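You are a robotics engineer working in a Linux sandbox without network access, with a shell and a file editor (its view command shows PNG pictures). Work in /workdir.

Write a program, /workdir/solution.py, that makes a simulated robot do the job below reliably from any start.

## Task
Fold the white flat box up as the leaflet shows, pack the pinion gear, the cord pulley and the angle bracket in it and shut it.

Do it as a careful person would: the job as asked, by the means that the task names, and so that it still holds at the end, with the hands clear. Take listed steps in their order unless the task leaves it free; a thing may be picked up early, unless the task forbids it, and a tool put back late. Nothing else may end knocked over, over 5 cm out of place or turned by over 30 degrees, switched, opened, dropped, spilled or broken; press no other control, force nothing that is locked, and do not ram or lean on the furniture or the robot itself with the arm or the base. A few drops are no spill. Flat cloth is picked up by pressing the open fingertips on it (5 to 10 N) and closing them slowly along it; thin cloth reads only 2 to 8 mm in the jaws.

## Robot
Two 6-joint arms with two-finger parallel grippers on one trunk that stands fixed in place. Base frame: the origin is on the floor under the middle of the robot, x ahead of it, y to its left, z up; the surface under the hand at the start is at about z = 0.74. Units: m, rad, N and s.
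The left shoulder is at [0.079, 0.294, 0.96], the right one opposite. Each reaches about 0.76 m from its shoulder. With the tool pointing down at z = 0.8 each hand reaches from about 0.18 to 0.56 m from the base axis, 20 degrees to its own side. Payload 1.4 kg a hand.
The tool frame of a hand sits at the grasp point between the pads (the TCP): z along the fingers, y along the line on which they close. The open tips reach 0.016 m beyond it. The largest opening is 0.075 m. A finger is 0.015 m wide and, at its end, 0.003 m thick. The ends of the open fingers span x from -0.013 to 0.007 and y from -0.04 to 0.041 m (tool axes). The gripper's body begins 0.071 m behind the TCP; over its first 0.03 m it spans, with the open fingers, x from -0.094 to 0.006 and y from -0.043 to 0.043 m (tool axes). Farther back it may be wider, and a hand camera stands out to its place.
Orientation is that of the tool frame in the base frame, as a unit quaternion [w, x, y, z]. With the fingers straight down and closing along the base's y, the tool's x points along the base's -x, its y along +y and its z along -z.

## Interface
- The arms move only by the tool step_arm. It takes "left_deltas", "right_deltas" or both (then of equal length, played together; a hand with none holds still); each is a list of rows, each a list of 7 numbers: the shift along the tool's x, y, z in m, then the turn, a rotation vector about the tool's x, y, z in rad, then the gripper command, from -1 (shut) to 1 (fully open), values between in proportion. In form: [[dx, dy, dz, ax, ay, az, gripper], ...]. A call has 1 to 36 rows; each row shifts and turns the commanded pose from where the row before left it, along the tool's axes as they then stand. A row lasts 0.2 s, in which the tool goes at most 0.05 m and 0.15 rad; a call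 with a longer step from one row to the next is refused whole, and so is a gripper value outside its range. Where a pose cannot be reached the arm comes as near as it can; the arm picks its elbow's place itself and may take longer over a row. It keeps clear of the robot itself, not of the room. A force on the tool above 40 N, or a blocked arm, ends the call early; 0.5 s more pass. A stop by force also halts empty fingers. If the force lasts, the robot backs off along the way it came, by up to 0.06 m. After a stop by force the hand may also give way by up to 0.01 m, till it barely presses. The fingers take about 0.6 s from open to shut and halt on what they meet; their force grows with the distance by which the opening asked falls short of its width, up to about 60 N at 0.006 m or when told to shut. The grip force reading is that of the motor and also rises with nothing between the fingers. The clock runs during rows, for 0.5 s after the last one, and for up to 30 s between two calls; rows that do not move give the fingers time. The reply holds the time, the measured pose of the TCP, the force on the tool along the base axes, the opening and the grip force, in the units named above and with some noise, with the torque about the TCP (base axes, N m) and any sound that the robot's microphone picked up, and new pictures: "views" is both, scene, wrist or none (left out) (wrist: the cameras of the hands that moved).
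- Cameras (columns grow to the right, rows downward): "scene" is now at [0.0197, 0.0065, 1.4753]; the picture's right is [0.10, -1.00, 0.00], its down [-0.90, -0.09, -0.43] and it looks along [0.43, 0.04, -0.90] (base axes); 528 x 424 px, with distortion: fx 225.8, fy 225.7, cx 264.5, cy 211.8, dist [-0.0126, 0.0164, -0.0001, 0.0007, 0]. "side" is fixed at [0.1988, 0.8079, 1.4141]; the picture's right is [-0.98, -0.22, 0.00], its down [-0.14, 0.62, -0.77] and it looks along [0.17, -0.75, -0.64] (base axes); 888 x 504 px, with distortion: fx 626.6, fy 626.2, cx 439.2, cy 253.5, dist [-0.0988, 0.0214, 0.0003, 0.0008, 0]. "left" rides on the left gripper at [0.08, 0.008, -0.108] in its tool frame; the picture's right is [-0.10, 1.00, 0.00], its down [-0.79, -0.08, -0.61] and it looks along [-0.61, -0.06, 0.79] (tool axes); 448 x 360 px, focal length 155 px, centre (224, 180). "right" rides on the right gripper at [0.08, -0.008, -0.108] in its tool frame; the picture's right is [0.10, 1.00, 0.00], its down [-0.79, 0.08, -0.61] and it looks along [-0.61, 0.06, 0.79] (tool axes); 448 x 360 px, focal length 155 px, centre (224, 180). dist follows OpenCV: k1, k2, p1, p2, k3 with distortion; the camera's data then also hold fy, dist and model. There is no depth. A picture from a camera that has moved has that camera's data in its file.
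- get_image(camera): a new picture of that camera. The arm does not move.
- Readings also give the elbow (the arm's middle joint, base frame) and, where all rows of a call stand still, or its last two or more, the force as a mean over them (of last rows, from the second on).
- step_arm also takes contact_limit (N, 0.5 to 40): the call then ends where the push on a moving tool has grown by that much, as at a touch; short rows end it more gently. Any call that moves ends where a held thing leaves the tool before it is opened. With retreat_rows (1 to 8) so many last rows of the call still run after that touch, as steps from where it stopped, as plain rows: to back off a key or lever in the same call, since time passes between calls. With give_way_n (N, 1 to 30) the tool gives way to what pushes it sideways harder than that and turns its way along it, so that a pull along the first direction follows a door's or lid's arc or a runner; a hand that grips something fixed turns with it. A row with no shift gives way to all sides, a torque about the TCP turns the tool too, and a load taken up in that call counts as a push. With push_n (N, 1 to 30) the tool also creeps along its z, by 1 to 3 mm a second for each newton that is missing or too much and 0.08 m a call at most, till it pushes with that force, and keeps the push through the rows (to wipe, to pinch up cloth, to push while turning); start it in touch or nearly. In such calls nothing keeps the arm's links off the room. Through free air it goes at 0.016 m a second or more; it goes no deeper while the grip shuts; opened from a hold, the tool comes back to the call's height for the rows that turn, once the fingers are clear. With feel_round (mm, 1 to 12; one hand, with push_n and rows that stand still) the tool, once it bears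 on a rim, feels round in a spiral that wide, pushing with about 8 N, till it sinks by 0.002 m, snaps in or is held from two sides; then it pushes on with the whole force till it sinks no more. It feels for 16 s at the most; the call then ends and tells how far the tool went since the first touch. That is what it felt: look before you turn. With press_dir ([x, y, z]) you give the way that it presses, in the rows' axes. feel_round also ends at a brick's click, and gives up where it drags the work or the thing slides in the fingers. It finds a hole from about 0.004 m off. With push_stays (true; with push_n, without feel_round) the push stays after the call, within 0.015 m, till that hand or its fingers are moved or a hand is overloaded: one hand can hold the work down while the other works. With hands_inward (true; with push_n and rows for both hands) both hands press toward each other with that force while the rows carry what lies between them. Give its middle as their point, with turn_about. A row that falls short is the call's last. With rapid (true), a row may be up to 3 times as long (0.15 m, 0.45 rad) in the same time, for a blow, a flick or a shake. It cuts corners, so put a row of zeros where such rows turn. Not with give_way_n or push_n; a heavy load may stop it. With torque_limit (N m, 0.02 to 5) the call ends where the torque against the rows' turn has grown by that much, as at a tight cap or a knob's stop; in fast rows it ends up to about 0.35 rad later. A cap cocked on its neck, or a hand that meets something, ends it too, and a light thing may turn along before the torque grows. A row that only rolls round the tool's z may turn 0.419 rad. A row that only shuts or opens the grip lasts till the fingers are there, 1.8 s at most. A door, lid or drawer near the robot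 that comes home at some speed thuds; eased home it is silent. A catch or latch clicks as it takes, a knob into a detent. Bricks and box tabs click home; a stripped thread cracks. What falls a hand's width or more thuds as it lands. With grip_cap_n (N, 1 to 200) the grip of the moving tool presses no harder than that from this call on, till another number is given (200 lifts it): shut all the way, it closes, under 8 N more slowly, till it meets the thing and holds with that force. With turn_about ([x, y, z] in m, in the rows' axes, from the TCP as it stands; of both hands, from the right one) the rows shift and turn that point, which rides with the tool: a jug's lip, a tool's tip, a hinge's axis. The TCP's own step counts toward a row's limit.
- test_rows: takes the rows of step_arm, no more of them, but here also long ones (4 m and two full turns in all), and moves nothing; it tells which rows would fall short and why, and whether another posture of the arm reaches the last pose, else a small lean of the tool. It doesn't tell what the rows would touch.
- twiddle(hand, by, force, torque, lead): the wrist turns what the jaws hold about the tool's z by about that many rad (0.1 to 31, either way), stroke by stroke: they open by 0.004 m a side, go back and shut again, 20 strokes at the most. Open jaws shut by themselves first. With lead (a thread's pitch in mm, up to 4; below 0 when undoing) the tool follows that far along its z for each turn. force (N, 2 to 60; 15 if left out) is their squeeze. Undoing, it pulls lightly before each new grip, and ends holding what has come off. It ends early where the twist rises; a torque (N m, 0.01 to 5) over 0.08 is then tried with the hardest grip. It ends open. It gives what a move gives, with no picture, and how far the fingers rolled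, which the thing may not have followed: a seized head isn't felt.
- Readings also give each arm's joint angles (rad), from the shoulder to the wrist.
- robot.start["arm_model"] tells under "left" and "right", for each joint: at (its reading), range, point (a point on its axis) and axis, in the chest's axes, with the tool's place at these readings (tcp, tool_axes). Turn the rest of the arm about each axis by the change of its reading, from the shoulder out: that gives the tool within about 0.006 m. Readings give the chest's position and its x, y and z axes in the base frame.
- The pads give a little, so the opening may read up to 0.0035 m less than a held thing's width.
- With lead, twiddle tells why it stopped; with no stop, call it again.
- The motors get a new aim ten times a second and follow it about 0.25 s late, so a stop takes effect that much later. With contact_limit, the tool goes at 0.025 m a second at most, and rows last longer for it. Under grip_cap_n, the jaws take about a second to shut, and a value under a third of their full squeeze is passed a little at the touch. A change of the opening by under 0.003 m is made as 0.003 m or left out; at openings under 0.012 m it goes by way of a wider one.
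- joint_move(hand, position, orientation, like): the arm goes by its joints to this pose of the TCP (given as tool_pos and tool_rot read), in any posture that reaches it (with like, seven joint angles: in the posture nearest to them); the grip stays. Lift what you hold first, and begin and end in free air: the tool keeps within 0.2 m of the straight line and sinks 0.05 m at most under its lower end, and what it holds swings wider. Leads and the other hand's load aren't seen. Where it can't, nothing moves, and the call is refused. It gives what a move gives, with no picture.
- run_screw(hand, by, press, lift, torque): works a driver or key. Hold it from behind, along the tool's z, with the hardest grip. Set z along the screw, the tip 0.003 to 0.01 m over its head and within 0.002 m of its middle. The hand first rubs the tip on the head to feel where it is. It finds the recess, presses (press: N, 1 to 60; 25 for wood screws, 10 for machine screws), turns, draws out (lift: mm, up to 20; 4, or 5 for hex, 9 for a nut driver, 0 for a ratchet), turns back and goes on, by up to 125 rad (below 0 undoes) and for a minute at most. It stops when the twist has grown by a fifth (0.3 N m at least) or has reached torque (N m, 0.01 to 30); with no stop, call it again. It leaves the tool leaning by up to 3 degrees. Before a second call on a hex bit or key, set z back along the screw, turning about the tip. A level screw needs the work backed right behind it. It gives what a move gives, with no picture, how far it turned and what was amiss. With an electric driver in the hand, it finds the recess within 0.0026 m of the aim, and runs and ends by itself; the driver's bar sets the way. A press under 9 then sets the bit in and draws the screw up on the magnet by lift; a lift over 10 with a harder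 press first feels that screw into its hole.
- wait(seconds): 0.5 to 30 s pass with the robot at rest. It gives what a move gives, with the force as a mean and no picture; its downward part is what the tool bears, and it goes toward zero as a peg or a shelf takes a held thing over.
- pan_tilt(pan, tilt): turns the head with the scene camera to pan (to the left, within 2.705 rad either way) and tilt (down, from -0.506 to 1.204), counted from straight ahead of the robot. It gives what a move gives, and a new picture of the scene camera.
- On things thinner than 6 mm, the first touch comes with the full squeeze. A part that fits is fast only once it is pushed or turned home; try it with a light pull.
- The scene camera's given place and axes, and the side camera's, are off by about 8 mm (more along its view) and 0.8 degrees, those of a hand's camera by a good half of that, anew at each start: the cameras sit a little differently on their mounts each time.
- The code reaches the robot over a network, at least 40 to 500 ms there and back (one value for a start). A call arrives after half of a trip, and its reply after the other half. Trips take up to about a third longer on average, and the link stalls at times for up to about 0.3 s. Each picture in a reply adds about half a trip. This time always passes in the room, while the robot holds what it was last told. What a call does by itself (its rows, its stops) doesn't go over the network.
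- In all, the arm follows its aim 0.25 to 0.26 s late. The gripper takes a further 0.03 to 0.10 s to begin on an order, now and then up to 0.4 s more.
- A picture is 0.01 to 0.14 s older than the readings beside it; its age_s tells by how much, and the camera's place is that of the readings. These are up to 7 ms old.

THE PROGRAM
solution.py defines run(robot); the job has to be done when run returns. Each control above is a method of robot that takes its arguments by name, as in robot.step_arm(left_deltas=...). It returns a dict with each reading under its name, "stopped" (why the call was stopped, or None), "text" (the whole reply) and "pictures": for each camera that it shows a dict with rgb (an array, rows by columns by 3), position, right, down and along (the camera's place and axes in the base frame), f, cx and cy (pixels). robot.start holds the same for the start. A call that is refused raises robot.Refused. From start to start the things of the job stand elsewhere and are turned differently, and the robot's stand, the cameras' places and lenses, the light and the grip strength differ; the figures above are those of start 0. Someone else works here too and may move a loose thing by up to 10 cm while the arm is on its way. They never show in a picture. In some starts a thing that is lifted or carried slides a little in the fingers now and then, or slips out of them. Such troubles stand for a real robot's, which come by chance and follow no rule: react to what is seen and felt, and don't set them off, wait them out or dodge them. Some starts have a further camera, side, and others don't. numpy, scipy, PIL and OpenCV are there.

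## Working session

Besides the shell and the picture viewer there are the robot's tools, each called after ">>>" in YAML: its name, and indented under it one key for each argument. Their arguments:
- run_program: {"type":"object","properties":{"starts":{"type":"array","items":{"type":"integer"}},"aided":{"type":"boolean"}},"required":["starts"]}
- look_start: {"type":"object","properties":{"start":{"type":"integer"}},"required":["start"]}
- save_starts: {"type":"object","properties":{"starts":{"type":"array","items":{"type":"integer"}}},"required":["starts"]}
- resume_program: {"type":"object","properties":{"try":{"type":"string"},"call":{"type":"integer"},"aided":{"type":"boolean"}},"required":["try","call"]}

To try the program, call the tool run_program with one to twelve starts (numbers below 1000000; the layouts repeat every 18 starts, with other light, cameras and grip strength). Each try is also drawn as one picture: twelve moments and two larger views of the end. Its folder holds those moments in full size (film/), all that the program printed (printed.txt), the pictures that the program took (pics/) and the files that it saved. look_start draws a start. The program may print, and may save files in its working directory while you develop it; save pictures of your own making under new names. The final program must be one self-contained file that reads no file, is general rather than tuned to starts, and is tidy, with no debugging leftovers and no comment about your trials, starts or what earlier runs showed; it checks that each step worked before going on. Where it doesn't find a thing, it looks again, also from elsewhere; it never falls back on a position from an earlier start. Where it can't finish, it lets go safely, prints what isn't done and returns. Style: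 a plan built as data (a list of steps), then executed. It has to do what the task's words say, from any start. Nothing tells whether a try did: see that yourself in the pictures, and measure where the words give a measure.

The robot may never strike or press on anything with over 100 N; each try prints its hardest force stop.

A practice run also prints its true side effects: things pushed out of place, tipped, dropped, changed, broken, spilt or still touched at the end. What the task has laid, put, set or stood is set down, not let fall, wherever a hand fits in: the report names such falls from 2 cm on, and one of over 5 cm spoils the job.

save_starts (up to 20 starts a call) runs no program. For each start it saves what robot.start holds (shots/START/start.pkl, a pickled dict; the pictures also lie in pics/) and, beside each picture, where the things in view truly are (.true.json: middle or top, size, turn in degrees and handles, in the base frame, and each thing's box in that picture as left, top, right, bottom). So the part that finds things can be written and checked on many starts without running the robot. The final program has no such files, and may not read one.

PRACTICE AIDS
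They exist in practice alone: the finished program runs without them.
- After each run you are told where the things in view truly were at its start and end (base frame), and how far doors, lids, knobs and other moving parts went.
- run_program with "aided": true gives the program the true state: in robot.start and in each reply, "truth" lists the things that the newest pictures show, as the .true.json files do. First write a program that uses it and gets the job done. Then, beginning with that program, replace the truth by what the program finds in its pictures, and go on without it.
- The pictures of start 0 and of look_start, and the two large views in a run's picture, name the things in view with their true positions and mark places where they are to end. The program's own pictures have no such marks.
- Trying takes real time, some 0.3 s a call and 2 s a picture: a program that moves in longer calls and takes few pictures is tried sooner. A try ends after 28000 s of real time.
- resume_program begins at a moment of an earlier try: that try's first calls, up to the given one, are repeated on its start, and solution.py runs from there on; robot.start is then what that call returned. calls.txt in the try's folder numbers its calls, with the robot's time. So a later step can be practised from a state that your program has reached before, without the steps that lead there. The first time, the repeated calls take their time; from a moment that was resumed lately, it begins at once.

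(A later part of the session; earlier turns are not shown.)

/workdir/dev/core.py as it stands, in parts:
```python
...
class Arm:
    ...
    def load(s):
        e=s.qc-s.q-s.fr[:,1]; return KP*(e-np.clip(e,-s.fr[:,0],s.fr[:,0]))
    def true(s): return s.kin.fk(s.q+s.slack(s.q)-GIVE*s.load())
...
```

```bash
cd /workdir && cat tmp/e4_ok.py; cat tmp/fake.py tmp/geo.py dev/ov.py dev/sheet.py
```

```text
N7=('back wall','lid','lid flap','left lid wing','right lid wing')
class J2(Job):
    bend=0
    def lid(s,e,**more):
        b=min(e-s.bend*min(1,e/50),88); return {'back wall':b,'lid':e-b,**{k.replace('_',' '):v for k,v in more.items()}}
    def rim(s,g=0,z=19,N=3,tilt=0,box=None): return s.tipped(s.raw((0,-59.3,z),hand(-90),0,g,(0,0,-N),box=box),(-64,0),tilt,box)
    def clasp(s):
        s.move(right=[s.rise('right',.09),s.rim(.03,62,0).but(free=True),s.rim(.03,N=0)]); s.move(touch=True,hold=2,right=[s.rim(.016,N=0),s.rim(N=0),s.rim()])
    def slide(s,goal,**other):
        goal=np.array(goal,float); s.move(touch=True,w=.1,hold=2,right=[s.rim(N=2,box=goal)],**other); s.box=goal
    def raise_back(s):
        s.bend=9
        def under(e,f=0,out=0,v=222):
            Q,t=panel('lid',s.lid(e)); return s.raw(Q@[0,v,-1.4-out]+t,hand(-90,np.interp(e,[30,90],[-57,-40])),-FI,0,f*Q[:,2],.005)
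        low=lambda v:under(0,0,-12,v)
        s.clasp(); s.move(touch=True,w=.06,right=s.rim(N=2,tilt=10),left=s.over('left',low(268),.06)); s.pic('left','l'); s.rep2('tilted',*N7)
        s.move(touch=True,left=low(224)); s.move(touch=True,right=s.rim(N=6,tilt=-1),left=under(18,1)); s.pic('left','l'); s.rep2('level',*N7)
        s.move(touch=True,hold=3,left=[under(e,1.3) for e in (35,50,65,80,95,108)]); s.note(s.rb.wait(seconds=4)); s.pic('scene','c'); s.rep2('up',*N7)
        s.move(touch=True,left=[under(85,.5),under(62),under(45),under(45,0,0,290)],right=s.rim())
    def fold_wing(s,k,be,box):
        n=('right' if k>0 else 'left')+' lid wing'; R=axes((-k*sin(be),-cos(be),0),(k*cos(be),-sin(be),0)); s.slide(box,left=s.home('left')); e=s.rest()
        def at(w,g=0,back=0):
            Q,t=panel(n,{**s.lid(e),n:w}); return s.raw(Q@(np.array([k*102,184,0])-back*R[:,2])+t,Q@R,0,g)
        s.move(left=[at(15,.036,50).but(free=True)]); s.pic('left','l'); s.move(left=at(15,.036)); s.move(touch=True,hold=2,left=[at(15,.012),at(15),None]); s.rep2('pinched',*N7)
        way=s.upto('left',[at(w) for w in (45,75,105,135,*range(140,157,2))]); print('to',len(way))
        s.move(touch=True,w=.135,hold=2,left=way[:4]+way[-1:]); s.note(s.rb.wait(seconds=10)); s.pic('left','l'); s.rep2('turned',*N7)
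        s.move(touch=True,w=.135,left=[at(125),at(96),at(96,.024),None,at(96,.024,55)]); s.pic('left','l'); s.rep2('rest',*N7); s.sync()
    def fold_flap(s,box):
        R=axes((sin(60),-cos(60),0),(cos(60),sin(60),0)); s.slide(box,left=s.home('left')); e0=s.rest()
        def at(e,f,g=0,back=0):
            Q,t=panel('lid flap',s.lid(e,lid_flap=f)); return s.raw(Q@(np.array([0,229,0])+back*np.array([-.4,.9,0]))+t,Q@R,0,g)
        s.move(left=[at(e0,5,.044,35).but(free=True)]); s.pic('left','l'); s.move(left=at(e0,5,.044)); s.move(touch=True,hold=2,left=[at(e0,5,.014),at(e0,5),None]); s.rep2('pinched',*N7)
        s.move(touch=True,w=.135,hold=3,left=[at(e0,35),at(e0-3,70),at(e0-8,107)]); s.pic('scene','c'); s.rep2('turned',*N7)
        s.move(touch=True,w=.135,left=[at(e0-3,80),at(e0,58),at(e0,58,.03),None,at(e0,58,.03,35)]); s.pic('left','l'); s.rep2('rest',*N7); s.sync()
    def vee(s,e,fwd=0,down=0,back=0,low=0,box=None):
        def spot(name,v,e): Q,t=panel(name,s.lid(e)); return Q@[0,v,-1.4]+t
        S=np.interp(e,[122,159],[30,55]); E=max(e,104); d=spot('lid',100+S,E)-spot('back wall',np.interp(e,[122,159],[88,88]),E); g=np.linalg.norm(d)
        R=hand(-90,max(np.degrees(np.arctan2(-d[1],d[2])),np.interp(e,[60,104],[25,0]))-90)
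        return s.raw(spot('lid',100+S,e)-back*R[:,2],R,-FI,g*1e-3,(0,-fwd,-down),at=-low*d[2]*1e-3*UP,box=box)
    def horn(s,v,z,f=0,down=0,lean=14): return s.raw((0,v,z),hand(-90,lean),grip=.006,force=(0,f,-down),off=TIP+[0,FI*.0055,0])
    def e(s): return s.T['back wall']['now']+s.T['lid']['now']
    def hook(s,lean,f): return s.raw((0,-64,np.interp(lean,[15,58],[20,28])),hand(-90,lean),-FI,np.interp(lean,[0,30],[.014,.02]),(0,f,0))
    def shut(s,box):
        s.slide(box,left=s.home('left')); e0=s.rest(); V,B,K=s.vee,s.horn,s.hook; way=((e0+5,1,0),(78,2.8,.5),(90,4,1.4),(98,6.5,3),(106,8,4.5))
        s.move(left=[V(e0,back=130).moved(.02*UP,free=True),V(e0,back=60),V(e0,back=10)])
        s.move(touch=True,hold=2,left=[V(*x) for x in way],right=[s.rim().but(force=K(0,.8*x[1]).force-2*UP) for x in way]); s.pic('right','r'); s.rep2('upright',*N7)
        s.insist(w=.1,right=[K(0,7),K(15,7.5),K(35,7.5),K(58,7.5)]); s.pic('right','r'); s.rep2('hooked',*N7)
        for part in (((122,8,5.5),),((140,5.5,5.3),(152,3.5,4.9),(157,1.8,4.5),(157,1,4.3))):
            if s.T['white flat box']['tilt']>9: raise Trouble('tipped')
            s.insist(hold=2,left=[V(*x) for x in part],right=[K(58,x[1]-.6) for x in part]); s.pic('right','r'); s.rep2(f'vee{part[-1]}',*N7)
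        old=s.box; s.sync(); a=K(58,0); s.insist(w=.13,right=[a.moved(-.035*a.R[:,2]+.002*UP,force=(0,0,0)),B(-95,56),B(-80,56)])
        s.pic('right','r'); s.rep2('ready',*N7); s.sync()
        if not 150<s.e()<164: raise Trouble('lid')
        for part in (((159,1.2,4.4,-72,56,.3,0),(159,1.8,4.6,-66,51,2,.3),(159,2.8,4.8,-59,47,3.5,.3)),((160,4.3,5.5,-49,44.5,5.3,0),),((164,4.3,9,-51,43.5,5.3,0),),((167,4.5,13,-52,43,5.3,0),),((168,5,18,-52,43,5,0),)):
            s.insist(v=.012,hold=2,left=[V(e,fw,d,0,.6*min(1,f/4),old) for e,fw,d,v,z,f,dn in part],right=[B(*x[3:]) for x in part]); s.pic('right','r'); s.rep2(f'tuck{part[-1]}',*N7)
            if s.e()>167: break
        s.move(touch=True,left=V(171,1.5,9),right=[B(-60,46),B(-85,56)]); s.pic('right','r'); s.rep2('alone',*N7); s.mark('tucked')
        if s.T['lid flap']['now']<80: raise Trouble('flap')
        s.move(touch=True,hold=3,left=V(181,1.5,20)); s.pic('right','r'); s.rep2('home',*N7); s.note(s.rb.wait(seconds=5))
        s.move(touch=True,left=[V(180),V(180).moved([0,.008,.01]),V(180).moved([0,.02,.05])]); s.pic('right','r'); s.rep2('free',*N7); s.note(s.rb.wait(seconds=20)); s.pic('right','r'); s.rep2('free',*N7)
def run(robot):
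    s=restore(robot,'/workdir/runs/052_start5/flap.state',J2); s.sync()
    s.shut((.37,-.02,0)); s.away(*H); s.note(s.rb.wait(seconds=10)); s.pic('scene','c'); s.rep2('end',*N7)
# kinematic stand-in for the robot: checks reach and catches typos before a real try
import sys; sys.path.insert(0,'/workdir/tmp'); import geo
import sys,json,glob,pickle,numpy as np,os
src=open('/workdir/solution.py').read(); G={'__name__':'sol'}; exec(src,G)
s=int(sys.argv[1]) if len(sys.argv)>1 else 7
class Fake:
    class Refused(Exception): pass
    def __init__(f):
        f.start=pickle.load(open(f'/workdir/shots/{s}/start.pkl','rb')); f.start['truth']=[t for p in glob.glob(f'/workdir/shots/{s}/pics/*.true.json') for t in json.load(open(p))['things']]
        f.kin={h:G['Kin'](f.start['arm_model'][h]) for h in G['H']}; f.q={h:f.kin[h].at for h in f.kin}; f.c={h:f.kin[h].fk(f.q[h]) for h in f.kin}; f.t=0
    def step_arm(f,**k):
        r=dict(f.start,text='',stopped=None,truth=None); f.t+=.7+.2*max(len(k.get(h+'_deltas',[])) for h in f.kin)
        for h in f.kin:
            for row in k.get(h+'_deltas',[]):
                assert np.linalg.norm(row[:3])<=.05 and np.linalg.norm(row[3:6])<=.15,row
                p,R=f.c[h]; f.c[h]=(p+R@row[:3],R@G['rv'](row[3:6])); f.q[h]=f.kin[h].ik(*f.c[h],f.q[h],lim=False)[0]
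            r[h+'_joint angles']=np.insert(f.q[h],2,0); r[h+'_tool_pos']=f.kin[h].fk(f.q[h])[0]
        return r
    def wait(f,seconds): return f.step_arm(left_deltas=[])
    def get_image(f,camera): return dict(f.start,truth=None,pictures={camera:f.start['pictures']['scene']})
os.makedirs('/workdir/tmp/fk',exist_ok=True); os.chdir('/workdir/tmp/fk')
G['fit_cam']=lambda *a:dict(n=99); G['calibrate']=lambda *a:0; G['Arm'].learn=G['Arm'].touched=lambda *a:None; G['Rig'].settle=lambda *a,**k:None; G['print']=lambda *a,**k:print(*a) if a[0]=='to' else None
J=G['Job']; d0=J.drag
def drag(j,goal): d0(j,goal); j.T['white flat box'].update(centre=[*goal[:2],.741],yaw=goal[2])
J.drag=drag; l0=J.lift_side
def lift(j,h): l0(j,h); j.T.setdefault(h+' side',dict(at=0))['now']=15
ss=J.stand_side
def stand(j,h,*a): ss(j,h,*a); j.T[h+' side']['now']=87
J.stand_side=stand; J.lift_side=lift; rf=J.raise_front
def raisef(j,*a): j.T['front wall']['now']=30; j.T['wall top']['now']=60; rf(j,*a)
J.raise_front=raisef; tb=J.turn_box
def turn(j,goal): tb(j,goal); j.T['white flat box'].update(centre=[*goal[:2],.741],yaw=goal[2]); j.sync()
sh=J.shift
def shift(j,h,n,f,pi,p,*a): sh(j,h,n,f,pi,p,*a); j.T[n]['centre']=[*p[:2],.75]
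J.shift=shift
J.turn_box=turn; J.rest=lambda j:(rep2(j,0),setattr(j,"bend",4),46)[2]
Rig=G['Rig']; pl=Rig.plan
def plan(j,P,v,w):
    out=pl(j,P,v,w); m=[9,9,9,9,9]
    for i in range(len(next(iter(out.values())))):
        W=[]; C=[]
        for h in G['H']:
            A=j.arm[h]; q,a=out[h][i] if h in out else (A.qd,A.aim); W.append(geo.world(*A.pose(q),a.grip)); C.append(geo.world(*A.pose(q+A.kin.jac(q).T@np.r_[a.force,G['cross'](a.R@a.off+a.at,a.force)]/G['KP']),a.grip))
        m=np.minimum(m,[geo.gap(*W),min(map(geo.plat,W+C)),min(w[60:,2].min() for w in W)-.74,min(geo.gap(*C),geo.gap(C[0],W[1]),geo.gap(W[0],C[1])),min((.61+(w[:,2]-.74)*.577-w[:,0]).min() for w in W)])
    if m[0]<.045 or m[3]<.035 or m[1]<.035 or m[2]<.012 or m[4]<.012: print('tight at call',j.n+1,'hands/platform/table/commanded/leaflet',np.round(m*1e3),sys._getframe(2).f_code.co_name,sys._getframe(2).f_lineno)
    return out
Rig.plan=plan
fk=Fake(); r0=G["restore"]
def rs(rb,*a):
    b=r0(rb,*a)
    for h in G["H"]: fk.q[h]=b.arm[h].qc; fk.c[h]=b.arm[h].cmd
    return b
G["restore"]=rs
rb=J.raise_back
def raiseb(j): j.T['white flat box']['tilt']=9; j.T['back wall']['now']=60; rb(j)
J.raise_back=raiseb
r2=J.rep2
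def rep2(j,tag,*a):
    j.T['lid flap']['now']=54 if tag=='ready' else 95; j.T['back wall']['now']=91; j.T['lid']['now']=67; j.T['white flat box'].update(centre=[*j.box[:2],.741],yaw=j.box[2])
J.rep2=rep2
G['LEAST']=0; G["run"](fk); print('fake ok',round(fk.t),'s')
# hand shape as points, for clearance checks in the dry run
import numpy as np
from scipy.spatial import cKDTree
def _box(lo,hi,n=5): return np.stack(np.meshgrid(*[np.linspace(a,b,max(2,int((b-a)/12)+1)) for a,b in zip(lo,hi)]),-1).reshape(-1,3)
def hand_pts(g):
    P=[]
    for z in np.arange(16.5,-72,-6):
        x0=np.interp(-z,[-16.5,6,26,45,71],[-4,-24,-45,-90,-94]); t=np.interp(-z,[-16.5,8,45,71],[2.5,7,24,24])
        for x in np.linspace(x0,5,max(2,int((5-x0)/10))):
            for y in (0,t): P+=[(x,min(g/2+y,max(43,g/2+3)),z),(x,-min(g/2+y,max(43,g/2+3)),z)]
    return np.vstack([P,_box((-94,-46,-101),(6,46,-71)),_box((-76,-32,-215),(-12,32,-101)),_box((72,-19,-128),(98,19,-102)),_box((0,-8,-135),(72,8,-120))])*1e-3
def world(p,R,g): return hand_pts(g*1e3)@R.T+p
def gap(A,B): return cKDTree(A).query(B)[0].min()
def plat(A): return np.hypot(np.maximum(A[:,0]-.16,0),np.maximum(A[:,2]-.89,0)).min()
# usage: ov.py run pattern cols width halfsize first last : model with true angles drawn over the pictures
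import sys,glob,pickle,cv2,numpy as np
for f in ('base','vis','flat','core','model'): exec(open(f'/workdir/dev/{f}.py').read())
run=glob.glob(f'/workdir/runs/{sys.argv[1]}*'); pats=sys.argv[2].split(','); cols=int(sys.argv[3]); W=int(sys.argv[4]); hs=float(sys.argv[5]); a=int(sys.argv[6]); z=int(sys.argv[7]); out=[]
for fn in sorted(f for r in run for p in pats for f in glob.glob(f'{r}/*_{p}.pkl')):
    d=pickle.load(open(fn,'rb')); c=d['pic']; im=c['rgb'][...,::-1]; T=d['T']
    if not a<=d['n']<=z: continue
    b=T['white flat box']; O=np.array([*b['centre'][:2],.74]); B=Rz(b['yaw'])
    if 'q' in c: x,y,r=224,150,min(180,hs*900)
    else: C=O+[0,0,.03]; x,y=proj(c,C)[0]; r=hs*c['f']/((C-c['position'])@c['along'])
    s=W/(2*r); M=np.array([[s,0,W/2-x*s],[0,s,W*.4-y*s]]); o=cv2.warpAffine(np.ascontiguousarray(im),M,(W,int(W*.8)),flags=cv2.INTER_CUBIC)
    ang={n:T[n]['now'] for n in PANEL if n in T}
    for n,(_,_,_,poly) in PANEL.items():
        Q,t=panel(n,ang); P=np.array([O+B@(Q@[u,v,0]+t)*1e-3 for u,v in poly])
        for p,q in zip(P,np.roll(P,-1,0)):
            L=p+(q-p)*np.linspace(0,1,12)[:,None]; L=L[(L-c['position'])@c['along']>.02]
            if len(L)>1: X=(proj(c,L)-.5)*s+M[:,2]; cv2.polylines(o,[np.int32(X*8)],False,(0,0,255) if 'lid' in n else (0,255,0),1,cv2.LINE_AA,3)
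    cv2.putText(o,fn.split('/')[-1][:-4],(3,14),0,.5,(0,255,255),1); out.append(o)
while len(out)%cols: out.append(out[0]*0)
cv2.imwrite('/workdir/tmp/a.png',np.vstack([np.hstack(out[i:i+cols]) for i in range(0,len(out),cols)]))
import sys,glob,pickle,cv2,numpy as np
exec(open('/workdir/dev/base.py').read());exec(open('/workdir/dev/vis.py').read())
# usage: sheet.py run pattern [cols] [width] [halfsize m] [first] [last]
run=glob.glob(f'/workdir/runs/{sys.argv[1]}*'); pats=sys.argv[2].split(','); cols=int(sys.argv[3]) if len(sys.argv)>3 else 4; W=int(sys.argv[4]) if len(sys.argv)>4 else 400; hs=float(sys.argv[5]) if len(sys.argv)>5 else .2
a=int(sys.argv[6]) if len(sys.argv)>6 else 0; z=int(sys.argv[7]) if len(sys.argv)>7 else 9999
out=[]
for fn in sorted(f for r in run for p in pats for f in glob.glob(f'{r}/*_{p}.pkl')):
    d=pickle.load(open(fn,'rb')); c=d['pic']; im=c['rgb'][...,::-1]
    if not a<=d['n']<=z: continue
    if 'q' in c: x,y,r=224,150,min(180,hs*900)
    else:
        C=np.array(d['T']['white flat box']['centre'])+[0,0,.03]; x,y=proj(c,C)[0]; r=hs*c['f']/((C-c['position'])@c['along'])
    s=W/(2*r); M=np.array([[s,0,W/2-x*s],[0,s,W*.4-y*s]]); o=cv2.warpAffine(np.ascontiguousarray(im),M,(W,int(W*.8)),flags=cv2.INTER_CUBIC)
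    cv2.putText(o,fn.split('/')[-1][:-4],(3,14),0,.5,(0,255,255),1); out.append(o)
while len(out)%cols: out.append(out[0]*0)
cv2.imwrite('/workdir/tmp/a.png',np.vstack([np.hstack(out[i:i+cols]) for i in range(0,len(out),cols)]))
```

```bash
cd /workdir && ls runs | tr '\n' ' ' && echo && ls shots shots/5 shots/5/pics && ls runs/060_start5 runs/060_start5/pics | head -60 && cat shots/5/pics/*scene.true.json | head -c 2500; cat tmp/e3.py | tail -8; cat tmp/e1.py | tail -20
```

```text
002_start0 003_start0 004_start4 004_start9 005_start4 006_start4 007_start4 008_start4 009_start4 010_start4 011_start4 012_start4 013_start4 014_start7 015_start7 016_start7 017_start7 018_start7 019_start7 020_start5 020_start7 020_start9 021_start5 022_start5 023_start5 024_start5 025_start5 026_start5 027_start5 028_start5 029_start5 030_start5 031_start5 032_start5 033_start5 034_start5 035_start5 036_start5 037_start5 038_start5 039_start5 040_start5 041_start5 042_start5 043_start5 044_start5 045_start5 046_start5 047_start5 048_start5 049_start5 050_start5 051_start5 052_start5 053_start5 054_start5 055_start5 056_start5 057_start5 058_start5 059_start5 060_start5 
shots:
0
1
10
11
12
13
14
15
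16
17
2
3
4
5
6
7
8
9

shots/5:
pics
start.pkl

shots/5/pics:
000_left.json
000_left.png
000_left.true.json
000_right.json
000_right.png
000_right.true.json
000_scene.json
000_scene.png
000_scene.true.json
000_side.json
000_side.png
000_side.true.json
runs/060_start5:
234_c.pkl
237_r.pkl
239_r.pkl
241_r.pkl
243_r.pkl
245_r.pkl
247_r.pkl
249_r.pkl
251_r.pkl
253_r.pkl
255_r.pkl
257_r.pkl
259_r.pkl
262_r.pkl
264_r.pkl
267_c.pkl
calls.txt
film
film.png
pics
printed.txt
solution.py
tucked.state

runs/060_start5/pics:
283_left.json
283_left.png
285_scene.json
285_scene.png
288_right.json
288_right.png
290_right.json
290_right.png
292_right.json
292_right.png
294_right.json
294_right.png
296_right.json
296_right.png
298_right.json
298_right.png
300_right.json
300_right.png
302_right.json
302_right.png
304_right.json
304_right.png
306_right.json
306_right.png
309_right.json
309_right.png
311_right.json
311_right.png
314_right.json
314_right.png
317_right.json
317_right.png
320_scene.json
320_scene.png
{"time_s": 0.0, "things": [{"name": "white flat box", "centre": [0.326, -0.022, 0.741], "size": [0.173, 0.125, 0.003], "yaw": -68.0, "tilt": 0, "foot_top_z": [0.74, 0.743], "box": [245, 180, 302, 226]}, {"name": "pinion gear", "centre": [0.318, 0.199, 0.751], "size": [0.041, 0.041, 0.022], "yaw": 121.0, "tilt": 0, "foot_top_z": [0.74, 0.762], "box": [206, 198, 218, 209]}, {"name": "white flat box inside", "top": [0.327, -0.022, 0.743], "size": [0.146, 0.088], "yaw": -68.0}, {"name": "cord pulley", "centre": [0.202, -0.224, 0.75], "size": [0.038, 0.038, 0.02], "yaw": 76.0, "tilt": 0, "foot_top_z": [0.74, 0.76], "box": [327, 230, 339, 239]}, {"name": "angle bracket", "centre": [0.3, -0.235, 0.751], "size": [0.042, 0.028, 0.022], "yaw": 76.0, "tilt": 0, "foot_top_z": [0.74, 0.762], "box":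 [327, 205, 341, 214]}, {"name": "white flat box left side", "centre": [0.286, 0.075, 0.741], "moves": "turns", "axis": [0.93, 0.38, 0.0], "pivot": [0.293, 0.058, 0.741], "now": 0.0, "shut_open": [90.0, 0.0], "box": [235, 196, 256, 230]}, {"name": "white flat box left back ear", "centre": [0.361, 0.105, 0.741], "handles": [[0.378, 0.104, 0.741]], "moves": "turns", "axis": [0.38, -0.93, 0.0], "pivot": [0.341, 0.098, 0.741], "now": 0.0, "shut_open": [90.0, 0.0], "box": [234, 188, 244, 200]}, {"name": "white flat box right front ear", "centre": [0.289, -0.15, 0.741], "handles": [[0.272, -0.153, 0.741]], "moves": "turns", "axis": [-0.38, 0.93, 0.0], "pivot": [0.311, -0.142, 0.741], "now": 0.0, "shut_open": [90.0, 0.0], "box": [302, 205, 314, 220]}, {"name": "white flat box back wall", "centre": [0.401, 0.008, 0.741], "moves": "turns", "axis": [0.38, -0.93, 0.0], "pivot": [0.384, 0.001, 0.741], "now": -0.0, "shut_open": [90.0, 0.0], "box": [242, 172, 288, 196]}, {"name": "white flat box left front ear", "centre": [0.21, 0.044, 0.741], "handles": [[0.198, 0.031, 0.741]], "moves": "turns", "axis": [-0.38, 0.93, 0.0], "pivot": [0.231, 0.054, 0.741], "now": 0.0, "shut_open": [90.0, 0.0], "box": [248, 226, 260, 238]}, {"name": "white flat box left lid wing", "centre": [0.438, 0.126, 0.741], "handles": [[0.442, 0.136, 0.741]], "moves": "turns", "axis": [0.93, 0.38, 0.0], "pivot": [0.441, 0.113, 0.741], "now": 0.0, "shut_open": [90.0, 0.0], "box": [227, 164, 242, 187]}, {"name": "white flat box right side", "centre": [0.365, -0.12, 0.741], "moves": "turns", "axis": [-0.93, -0.38, 0.0], "pivot": [0.358, -0.102, 0.741], "now": 0.0, "shut_open": [90.0, 0.0], "box": [289, 178, 311, 209]}, {"        s.move(touch=True,left=V(172,1,5),right=[B(-60,50),B(-80,60)]); s.pic('right','r'); s.rep2('alone',*N7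); s.mark('tucked')
        if s.T['lid flap']['now']<72: raise Trouble('flap')
        s.move(touch=True,hold=3,left=V(181,1.5,11)); s.pic('right','r'); s.rep2('home',*N7); s.note(s.rb.wait(seconds=5))
        s.move(touch=True,left=[V(180),V(180).moved([0,.008,.01]),V(180).moved([0,.02,.05])]); s.pic('right','r'); s.rep2('free',*N7)
def run(robot):
    s=restore(robot,'/workdir/runs/042_start5/packed.state',J2); s.sync(); s.turn_box(SIDEWAYS)
    s.raise_back(); s.mark('up'); s.fold_wing(1,25,(.36,-.09,25)); s.fold_wing(-1,20,(.47,-.09,10)); s.mark('wings'); s.fold_flap((.39,-.1,-30)); s.mark('flap')
    s.shut((.37,-.02,0)); s.away(*H); s.note(s.rb.wait(seconds=10)); s.pic('scene','c'); s.rep2('end',*N7)
def run(robot):
    s=Job(robot); s.note(robot.start); s.n=0; s.sync(); s.calib_all(); s.mark('cal')
    s.drag(PLACE); s.snap('scene','dragged',()); s.sync(); s.mark('placed')
    for h in ('right','left'):
        s.lift_side(h)
        if s.T[h+' side']['now']<20: return
        s.stand_side(h); s.mark(h)
    s.away('right'); s.snap('scene','sides',(),'left side','right side'); s.mark('sides')
    for h in ('right','left'): s.ears(h)
    s.snap('scene','ears',(),'left side','right side'); s.mark('ears')
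```

```bash
cd /workdir && python3 -c "
import pickle,cv2,numpy as np
out=[]
for s in range(18):
    d=pickle.load(open(f'shots/{s}/start.pkl','rb')); c=d['pictures']['scene']; im=c['rgb'][...,::-1]
    o=cv2.resize(im[90:330,100:440],None,fx=1,fy=1); cv2.putText(o,str(s)+' '+''.join(k[0:2] for k in d['pictures']),(3,14),0,.5,(0,255,255),1); out.append(o)
out+=[out[0]*0]*2
cv2.imwrite('tmp/a.png',np.vstack([np.hstack(out[i:i+5]) for i in range(0,20,5)]))
print(d.keys()); print({k:(v if k!='rgb' else v.shape) for k,v in c.items()})
"
```

```text
dict_keys(['stopped', 'text', 'clock', 'left_tool_pos', 'left_tool_rot', 'left_ft_force', 'left_wrist_torque', 'left_grip_width', 'left_grasp_force', 'left_joint angles', 'left_elbow', 'right_tool_pos', 'right_tool_rot', 'right_ft_force', 'right_wrist_torque', 'right_grip_width', 'right_grasp_force', 'right_joint angles', 'right_elbow', 'chest position', 'chest axes', 'head pan, tilt', 'pictures', 'arm_model'])
{'position': array([ 0.0246, -0.0183,  1.4814]), 'right': array([-0.2509, -0.968 ,  0.    ]), 'down': array([-0.8316,  0.2155, -0.5118]), 'along': array([ 0.4954, -0.1284, -0.8591]), 'f': 232.2, 'cx': 264.5, 'cy': 211.8, 'fy': 232.0, 'dist': array([-0.0126,  0.0164, -0.0001,  0.0007,  0.    ]), 'model': 'radial', 'age_s': 0.049, 'rgb': (424, 528, 3)}
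```

View /workdir/tmp/a.png

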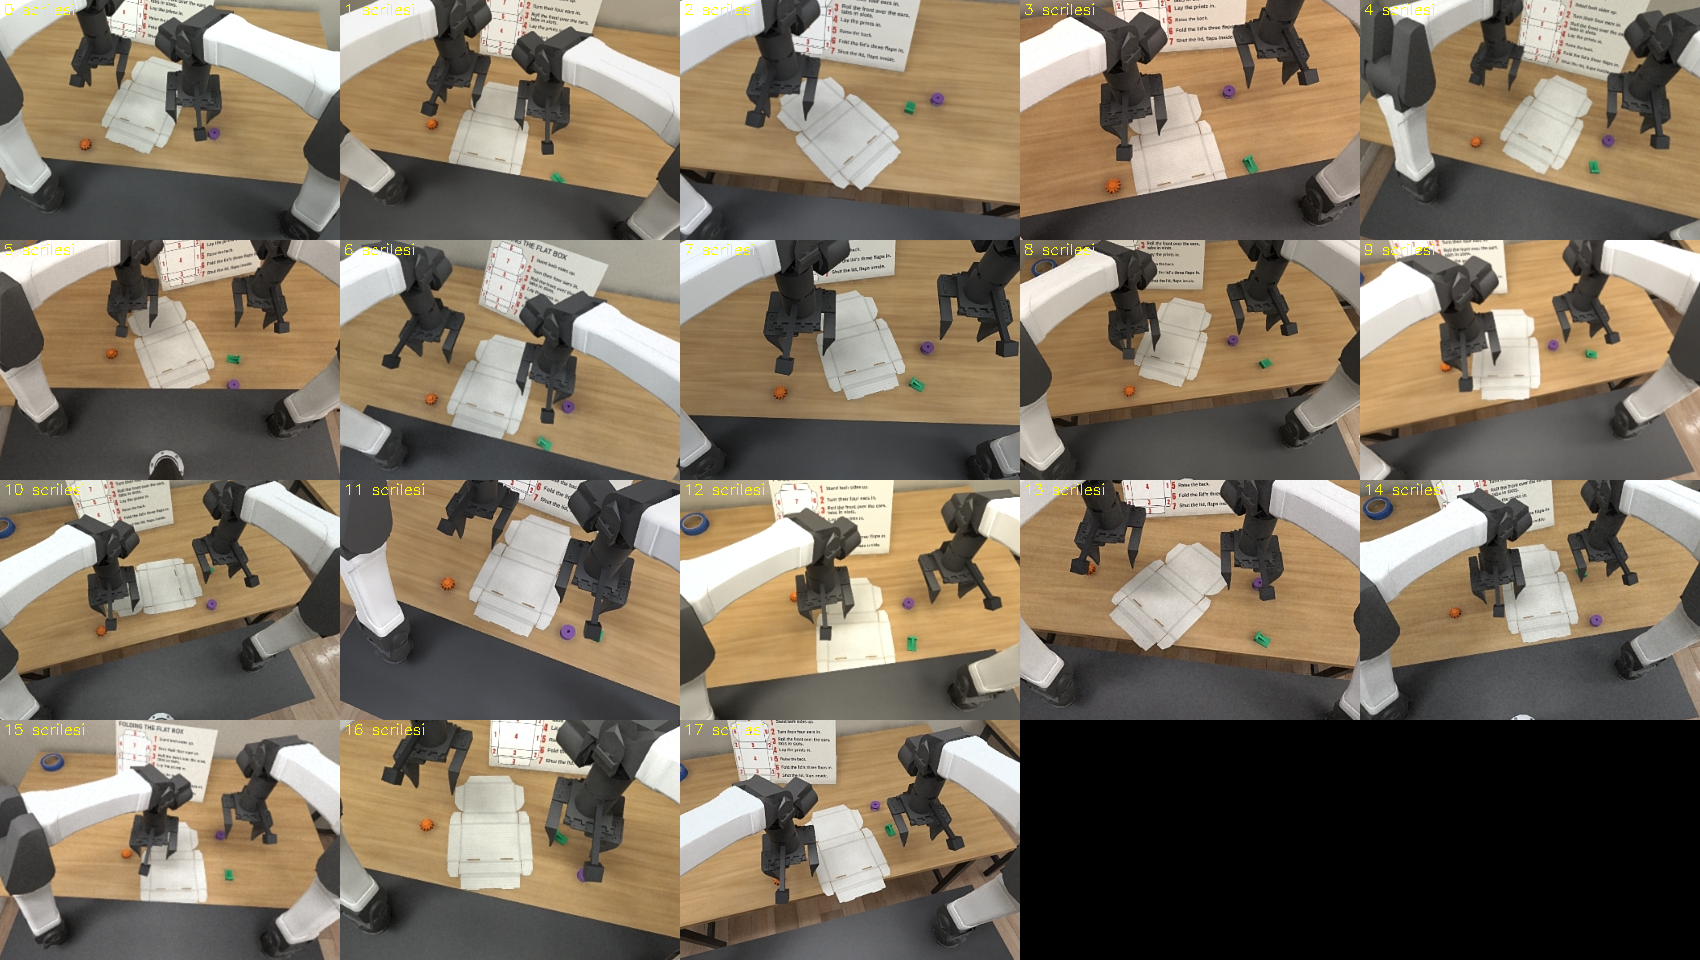

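```bash
cd /workdir && ls runs/020_start7/*.pkl runs/031_start5/*.pkl runs/040_start5/*.pkl runs/052_start5/*.pkl | sed 's/runs.//; s/.pkl//; s/_start.//' | tr '\n' ' '; cat > tmp/show.py <<'E'
import sys,glob,pickle,cv2,numpy as np
out=[]
for a in sys.argv[3:]:
    r,n=a.split('/'); fn=glob.glob(f'/workdir/runs/{r}*/{n}*.pkl')[0]; d=pickle.load(open(fn,'rb')); im=d['pic']['rgb'][...,::-1]
    if im.shape[0]==424: im=cv2.resize(im[100:280,152:376],(448,360),interpolation=cv2.INTER_CUBIC)
    k=float(sys.argv[2]); im=cv2.resize(im,None,fx=k,fy=k,interpolation=cv2.INTER_CUBIC); cv2.putText(im,a,(3,14),0,.5,(0,255,255),1); out.append(im)
c=int(sys.argv[1])
while len(out)%c: out.append(out[0]*0)
cv2.imwrite('/workdir/tmp/a.png',np.vstack([np.hstack(out[i:i+c]) for i in range(0,len(out),c)]))
E
```

```text
020/002_call 020/004_call 020/006_call 020/008_call 020/010_call 020/012_calr 020/014_calr 020/016_calr 020/018_calr 020/020_calr 020/028_c 020/033_r 020/038_r 020/044_l 020/047_l 020/052_l 020/057_l 020/062_l 020/068_r 020/071_r 020/073_c 020/078_r 020/082_r 020/088_l 020/092_l 020/094_c 031/103_r 031/108_r 031/111_r 031/115_l 031/120_l 031/122_r 031/126_l 031/130_l 031/132_l 031/134_l 031/136_l 031/138_l 031/140_l 031/142_r 031/145_c 040/158_r 040/160_r 040/165_r 040/167_p 040/171_p 040/174_p 040/176_p 040/180_p 040/183_p 040/185_p 040/189_p 040/192_p 040/195_p 040/199_p 040/202_p 040/203_c 040/207_r 040/210_r 040/212_r 040/214_r 040/218_r 052/189_r 052/193_l 052/196_l 052/199_c 052/202_c 052/204_l 052/209_l 052/211_l 052/213_c 052/215_l 052/220_l 052/222_l 052/224_c 052/226_l 052/230_c 052/232_l 052/235_c 052/237_r 052/238_l 052/240_r 052/242_r 052/244_r 052/246_r 052/248_r 052/250_r 052/252_r 052/254_r 
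```

```bash
cd /workdir && python3 tmp/show.py 3 1.4 020_start7/033 020_start7/078 020_start7/094 031/122 040/160 052/211 052/232 060/245 060/264
```

```text
(no output)
```

View /workdir/tmp/a.png

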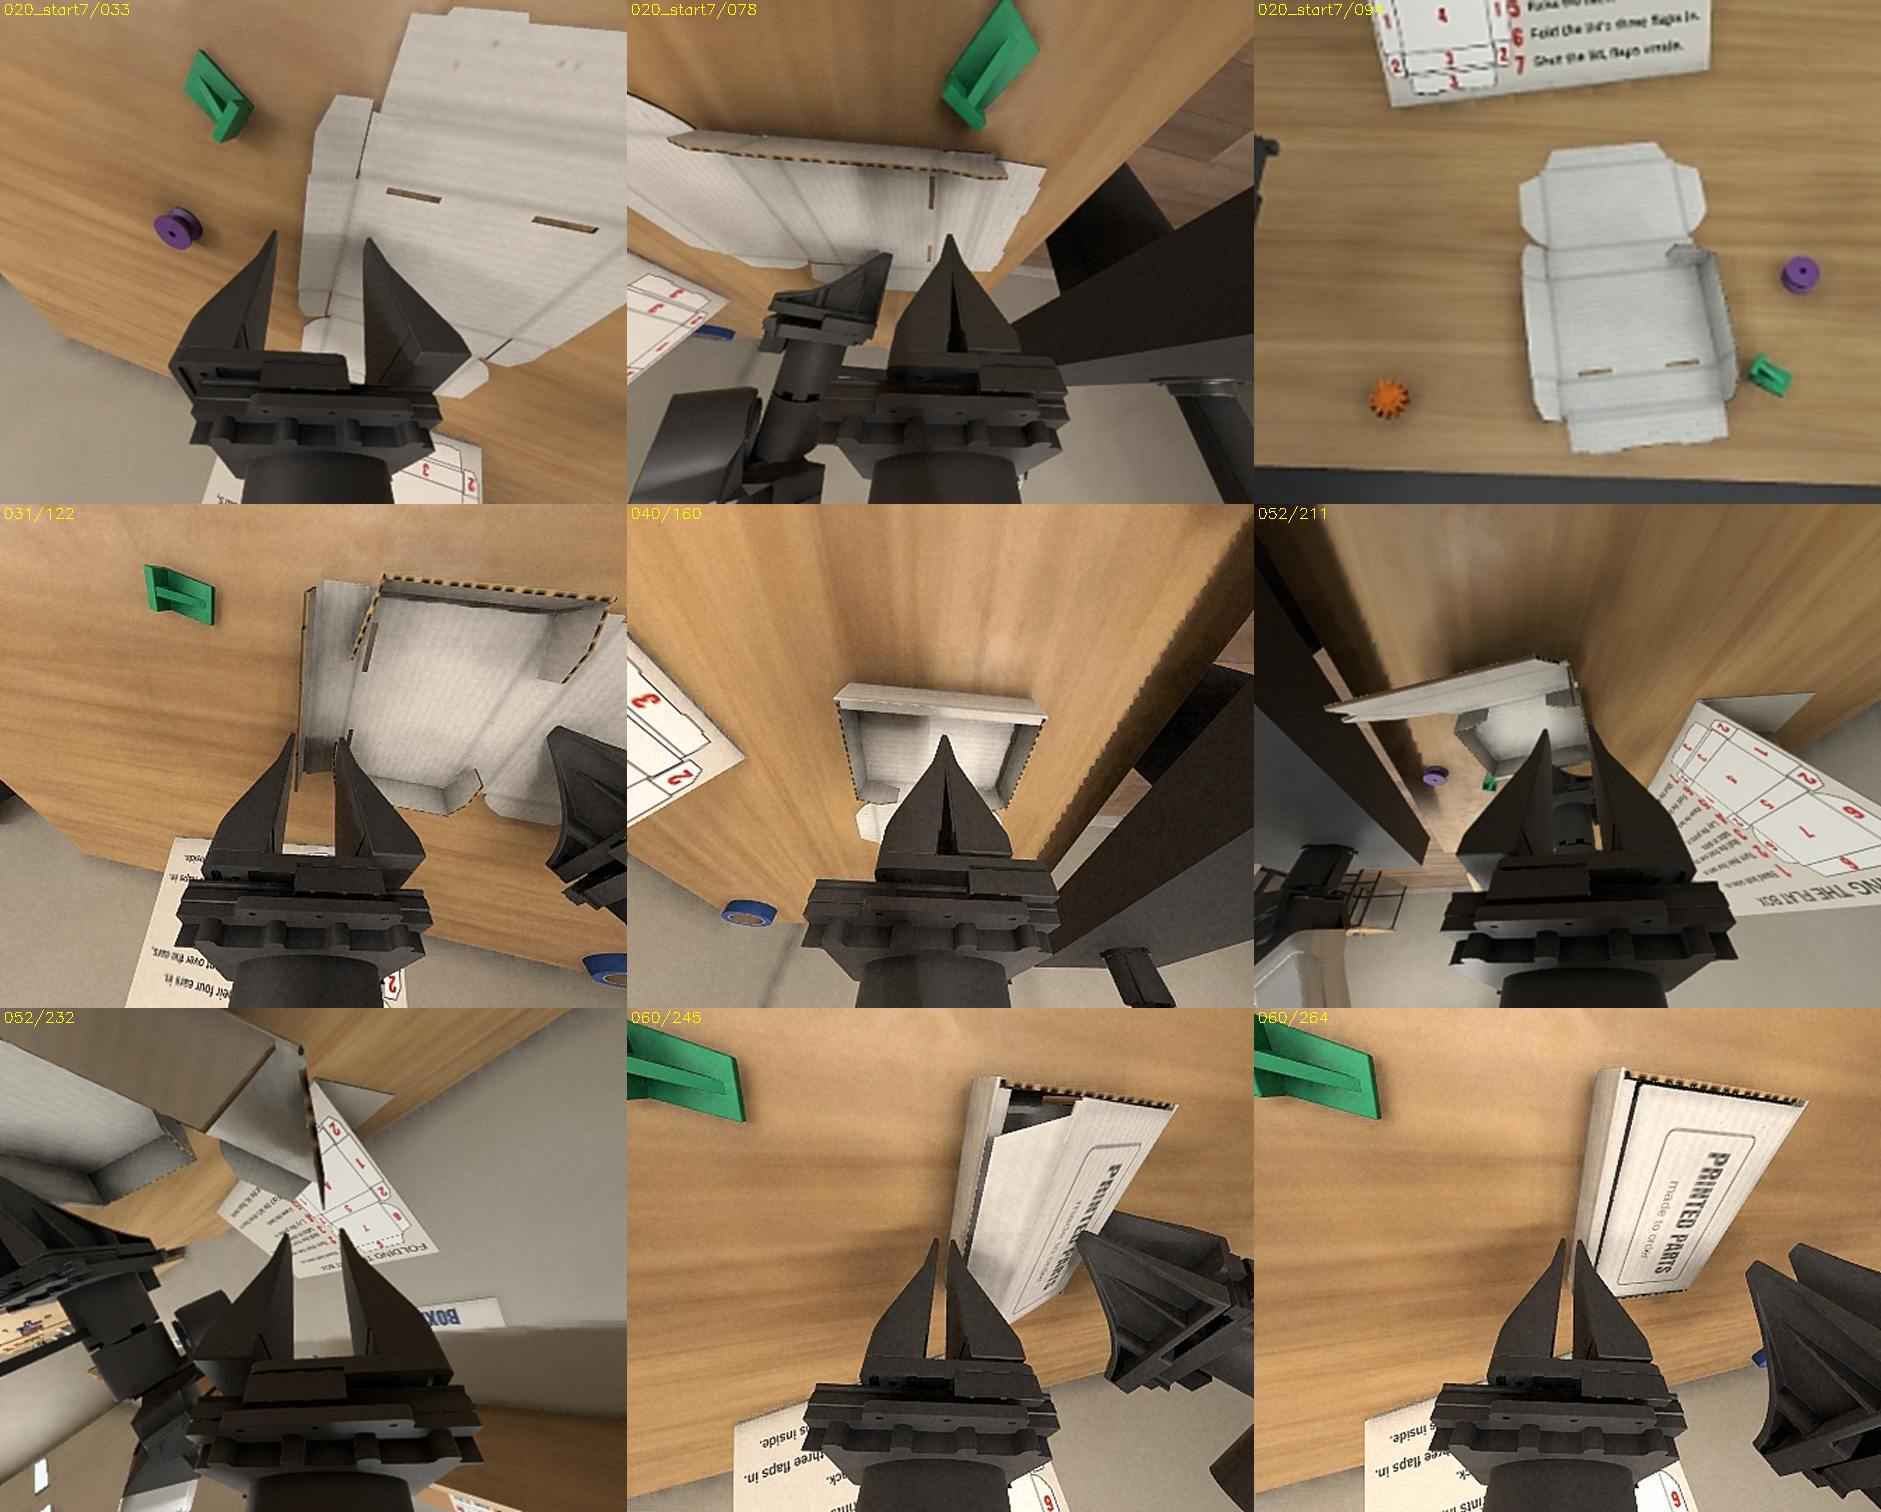

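```bash
cd /workdir
grep -h "dz" runs/03[0-9]*/printed.txt runs/020*/printed.txt | tr -s ' \n' ' ' ; echo; python3 - <<'E'
import json,glob
for s in range(18):
    T={t['name']:t for p in glob.glob(f'/workdir/shots/{s}/pics/*.true.json') for t in json.load(open(p))['things']}
    print(s,{k[:14]:(v.get('centre',v.get('top')),v.get('yaw')) for k,v in T.items() if 'white' not in k and 'gear' not in k and 'pulley' not in k})
E
cat runs/020_start9/printed.txt | cut -c1-170 | head -40
```

```text
 dz -0.0 dz -1.2 dz -1.9 dz 1.8 dz -0.9 dz -1.5 dz -1.6 dz 1.5 dz -1.9 dz -1.9 dz 1.3 dz -2.8 dz -0.9 dz 1.6 dz -0.1 dz -1.0 dz 0.2 dz -0.5 dz 0.9 dz -2.8 dz -1.9 dz 0.3 dz 0.0 dz 0.3 dz 0.2 dz -3.1 dz 0.7 dz -1.3 dz -0.4 dz -1.0 dz 0.0 
0 {'angle bracket': ([0.496, -0.062, 0.751], 154.0)}
1 {'angle bracket': ([0.197, -0.146, 0.751], 46.0)}
2 {'angle bracket': ([0.493, -0.14, 0.751], -15.0)}
3 {'angle bracket': ([0.215, -0.227, 0.751], -165.0)}
4 {'angle bracket': ([0.271, -0.148, 0.751], 12.0)}
5 {'angle bracket': ([0.3, -0.235, 0.751], 76.0)}
6 {'angle bracket': ([0.203, -0.077, 0.751], -107.0)}
7 {'angle bracket': ([0.298, -0.209, 0.751], -119.0)}
8 {'angle bracket': ([0.324, -0.347, 0.751], -70.0)}
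9 {'angle bracket': ([0.34, -0.349, 0.751], -107.0)}
10 {'angle bracket': ([0.47, -0.345, 0.751], -133.0)}
11 {'angle bracket': ([0.289, -0.119, 0.751], 85.0)}
12 {'angle bracket': ([0.238, -0.252, 0.751], 166.0)}
13 {'angle bracket': ([0.274, -0.168, 0.751], -115.0)}
14 {'angle bracket': ([0.431, -0.3, 0.751], 9.0)}
15 {'angle bracket': ([0.303, -0.24, 0.751], -3.0)}
16 {'angle bracket': ([0.405, -0.086, 0.751], -114.0)}
17 {'angle bracket': ([0.459, -0.314, 0.751], -173.0)}
left 5 24.4 [ 1.152  -3.3746  2.3839 -3.6976  1.0419  2.0015]
right 5 11.9 [-0.7666 -0.6339  0.1918 -0.7498 -1.5263 -2.0199]
MARK cal call 20 clock 30.6
   dz -3.1
   dz 0.7
 23 drag l[124.7 -50.2   3.6] F[ 0.8 -2.4 -2.7] w0.0 g41 r[ 83.  -20.4   4.1] F[-3.  -1.6 -7.3] w0.0 g40 box[355  -6 741] -94 t0
 24 drag l[125.  -58.8   3.7] F[ 0.7 -3.5 -3.4] w0.0 g41 r[ 81.  -22.2   4.2] F[-2.3 -1.  -5.1] w0.0 g41 box[351  -3 742] -93 t0
 26 dragged box[351  -3 742] -93 t0
MARK placed call 26 clock 42.9
   dz -1.3
 27 press r[ 77.5 -33.    3. ] F[ -1.1  -0.4 -25.3] w61.1 g0 box[351  -3 742] -93 t0
 29 lifted r[ 78.3 -33.4   1.5] F[ -0.5   0.6 -18.9] w30.4 g0 right side=16 box[352  -2 742] -93 t0
 31 rest r[ 74.5 -27.7  37.9] F[-0.3 -0.4 -2. ] w57.9 g0 right side=16 box[352  -1 742] -93 t0
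   dz -0.4
 32 press r[ 59.4 -32.2   3. ] F[ -0.3  -0.1 -23.7] w74.6 g0 box[352  -1 741] -93 t0
 34 lifted r[ 62.5 -32.6  -2.8] F[ -0.8   0.2 -18.4] w33.0 g16 right side=49 box[356  10 742] -95 t0
 36 rest r[ 54.4 -27.4  36.5] F[-0.4 -0.5 -1.5] w74.9 g0 right side=31 box[357  13 742] -95 t0
 37 under r[119.1 -17.8   3.1] F[-1.8 -0.3 -1.9] w33.9 g0 right side=31 box[357  13 742] -95 t0
 38 shut r[ 99.9 -14.   14.4] F[-1.6 -0.5 -4. ] w4.5 g7 right side=41 box[357  19 742] -95 t0
 39 rest r[106.  -15.4  20.3] F[0.2 0.  0.5] w39.7 g0 right side=46 box[351  14 742] -90 t0
 42 far l[-93.9 -11.5  24.9] F[-0.  -0.2 -1.4] w49.9 g0 right side=46 box[351  14 742] -90 t0
 43 over l[-86.8 -16.2  23.9] F[-1.6  0.4 -4.6] w2.2 g60 right side=140 box[347 -11 742] -90 t0
 45 stood l[-96.  -23.1  55.3] F[0.3 1.2 4.6] w40.0 g0 right side=74 right front ear=-1 box[345  -8 742] -92 t0
MARK right call 45 clock 88.1
   dz -1.0
 46 press l[ 78.7 -31.4   3. ] F[ -0.6   0.  -21.9] w60.8 g0 box[345  -8 741] -92 t0
 48 lifted l[ 80.8 -30.9   3.5] F[ -0.9   0.1 -19.6] w36.5 g0 left side=23 box[346  -8 741] -91 t0
 50 rest l[ 75.2 -32.5  29.6] F[-0.6  0.9  3.4] w57.6 g0 left side=17 box[346  -9 742] -91 t0
   dz 0.0
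 51 press l[ 58.1 -32.4   3. ] F[  0.    0.  -21.4] w74.6 g0 box[346  -9 741] -91 t0
 53 lifted l[ 61.2 -30.2  -1.7] F[ -1.3   0.2 -18.1] w35.2 g2 left side=56 box[349 -22 741] -90 t0
 55 rest l[ 56.7 -32.9  28.6] F[-0.3  0.8  3.6] w74.6 g0 left side=34 box[349 -26 742] -89 t0
 56 under l[118.8 -17.3   5. ] F[-1.  -0.1 -1.1] w33.6 g0 left side=34 box[349 -26 742] -89 t0
 57 shut l[ 95.7 -14.1  13.7] F[ 1.6  0.2 -1.1] w4.5 g6 left side=44 box[348 -34 741] -90 t0
 58 rest l[118.3 -15.8  12.9] F[1.4 0.5 4.1] w40.0 g0 left side=44 box[347 -23 742] -91 t0
 61 far r[-92.  -12.7  22.3] F[-0.1 -0.2 -1.7] w48.6 g0 left side=44 box[347 -23 742] -91 t0
 62 over r[-94.6 -11.3  21.7] F[-0.7  0.1 -4. ] w2.2 g60 left side=140 box[348   8 741] -90 t0
 64 stood r[-105.3  -20.    59.2] F[0.9 0.8 5.3] w40.0 g0 left side=74 left front ear=-1 box[346   7 742] -90 t0
MARK left call 64 clock 132.4
 66 sides left side=74 right side=73 box[346   7 742] -90 t0
```

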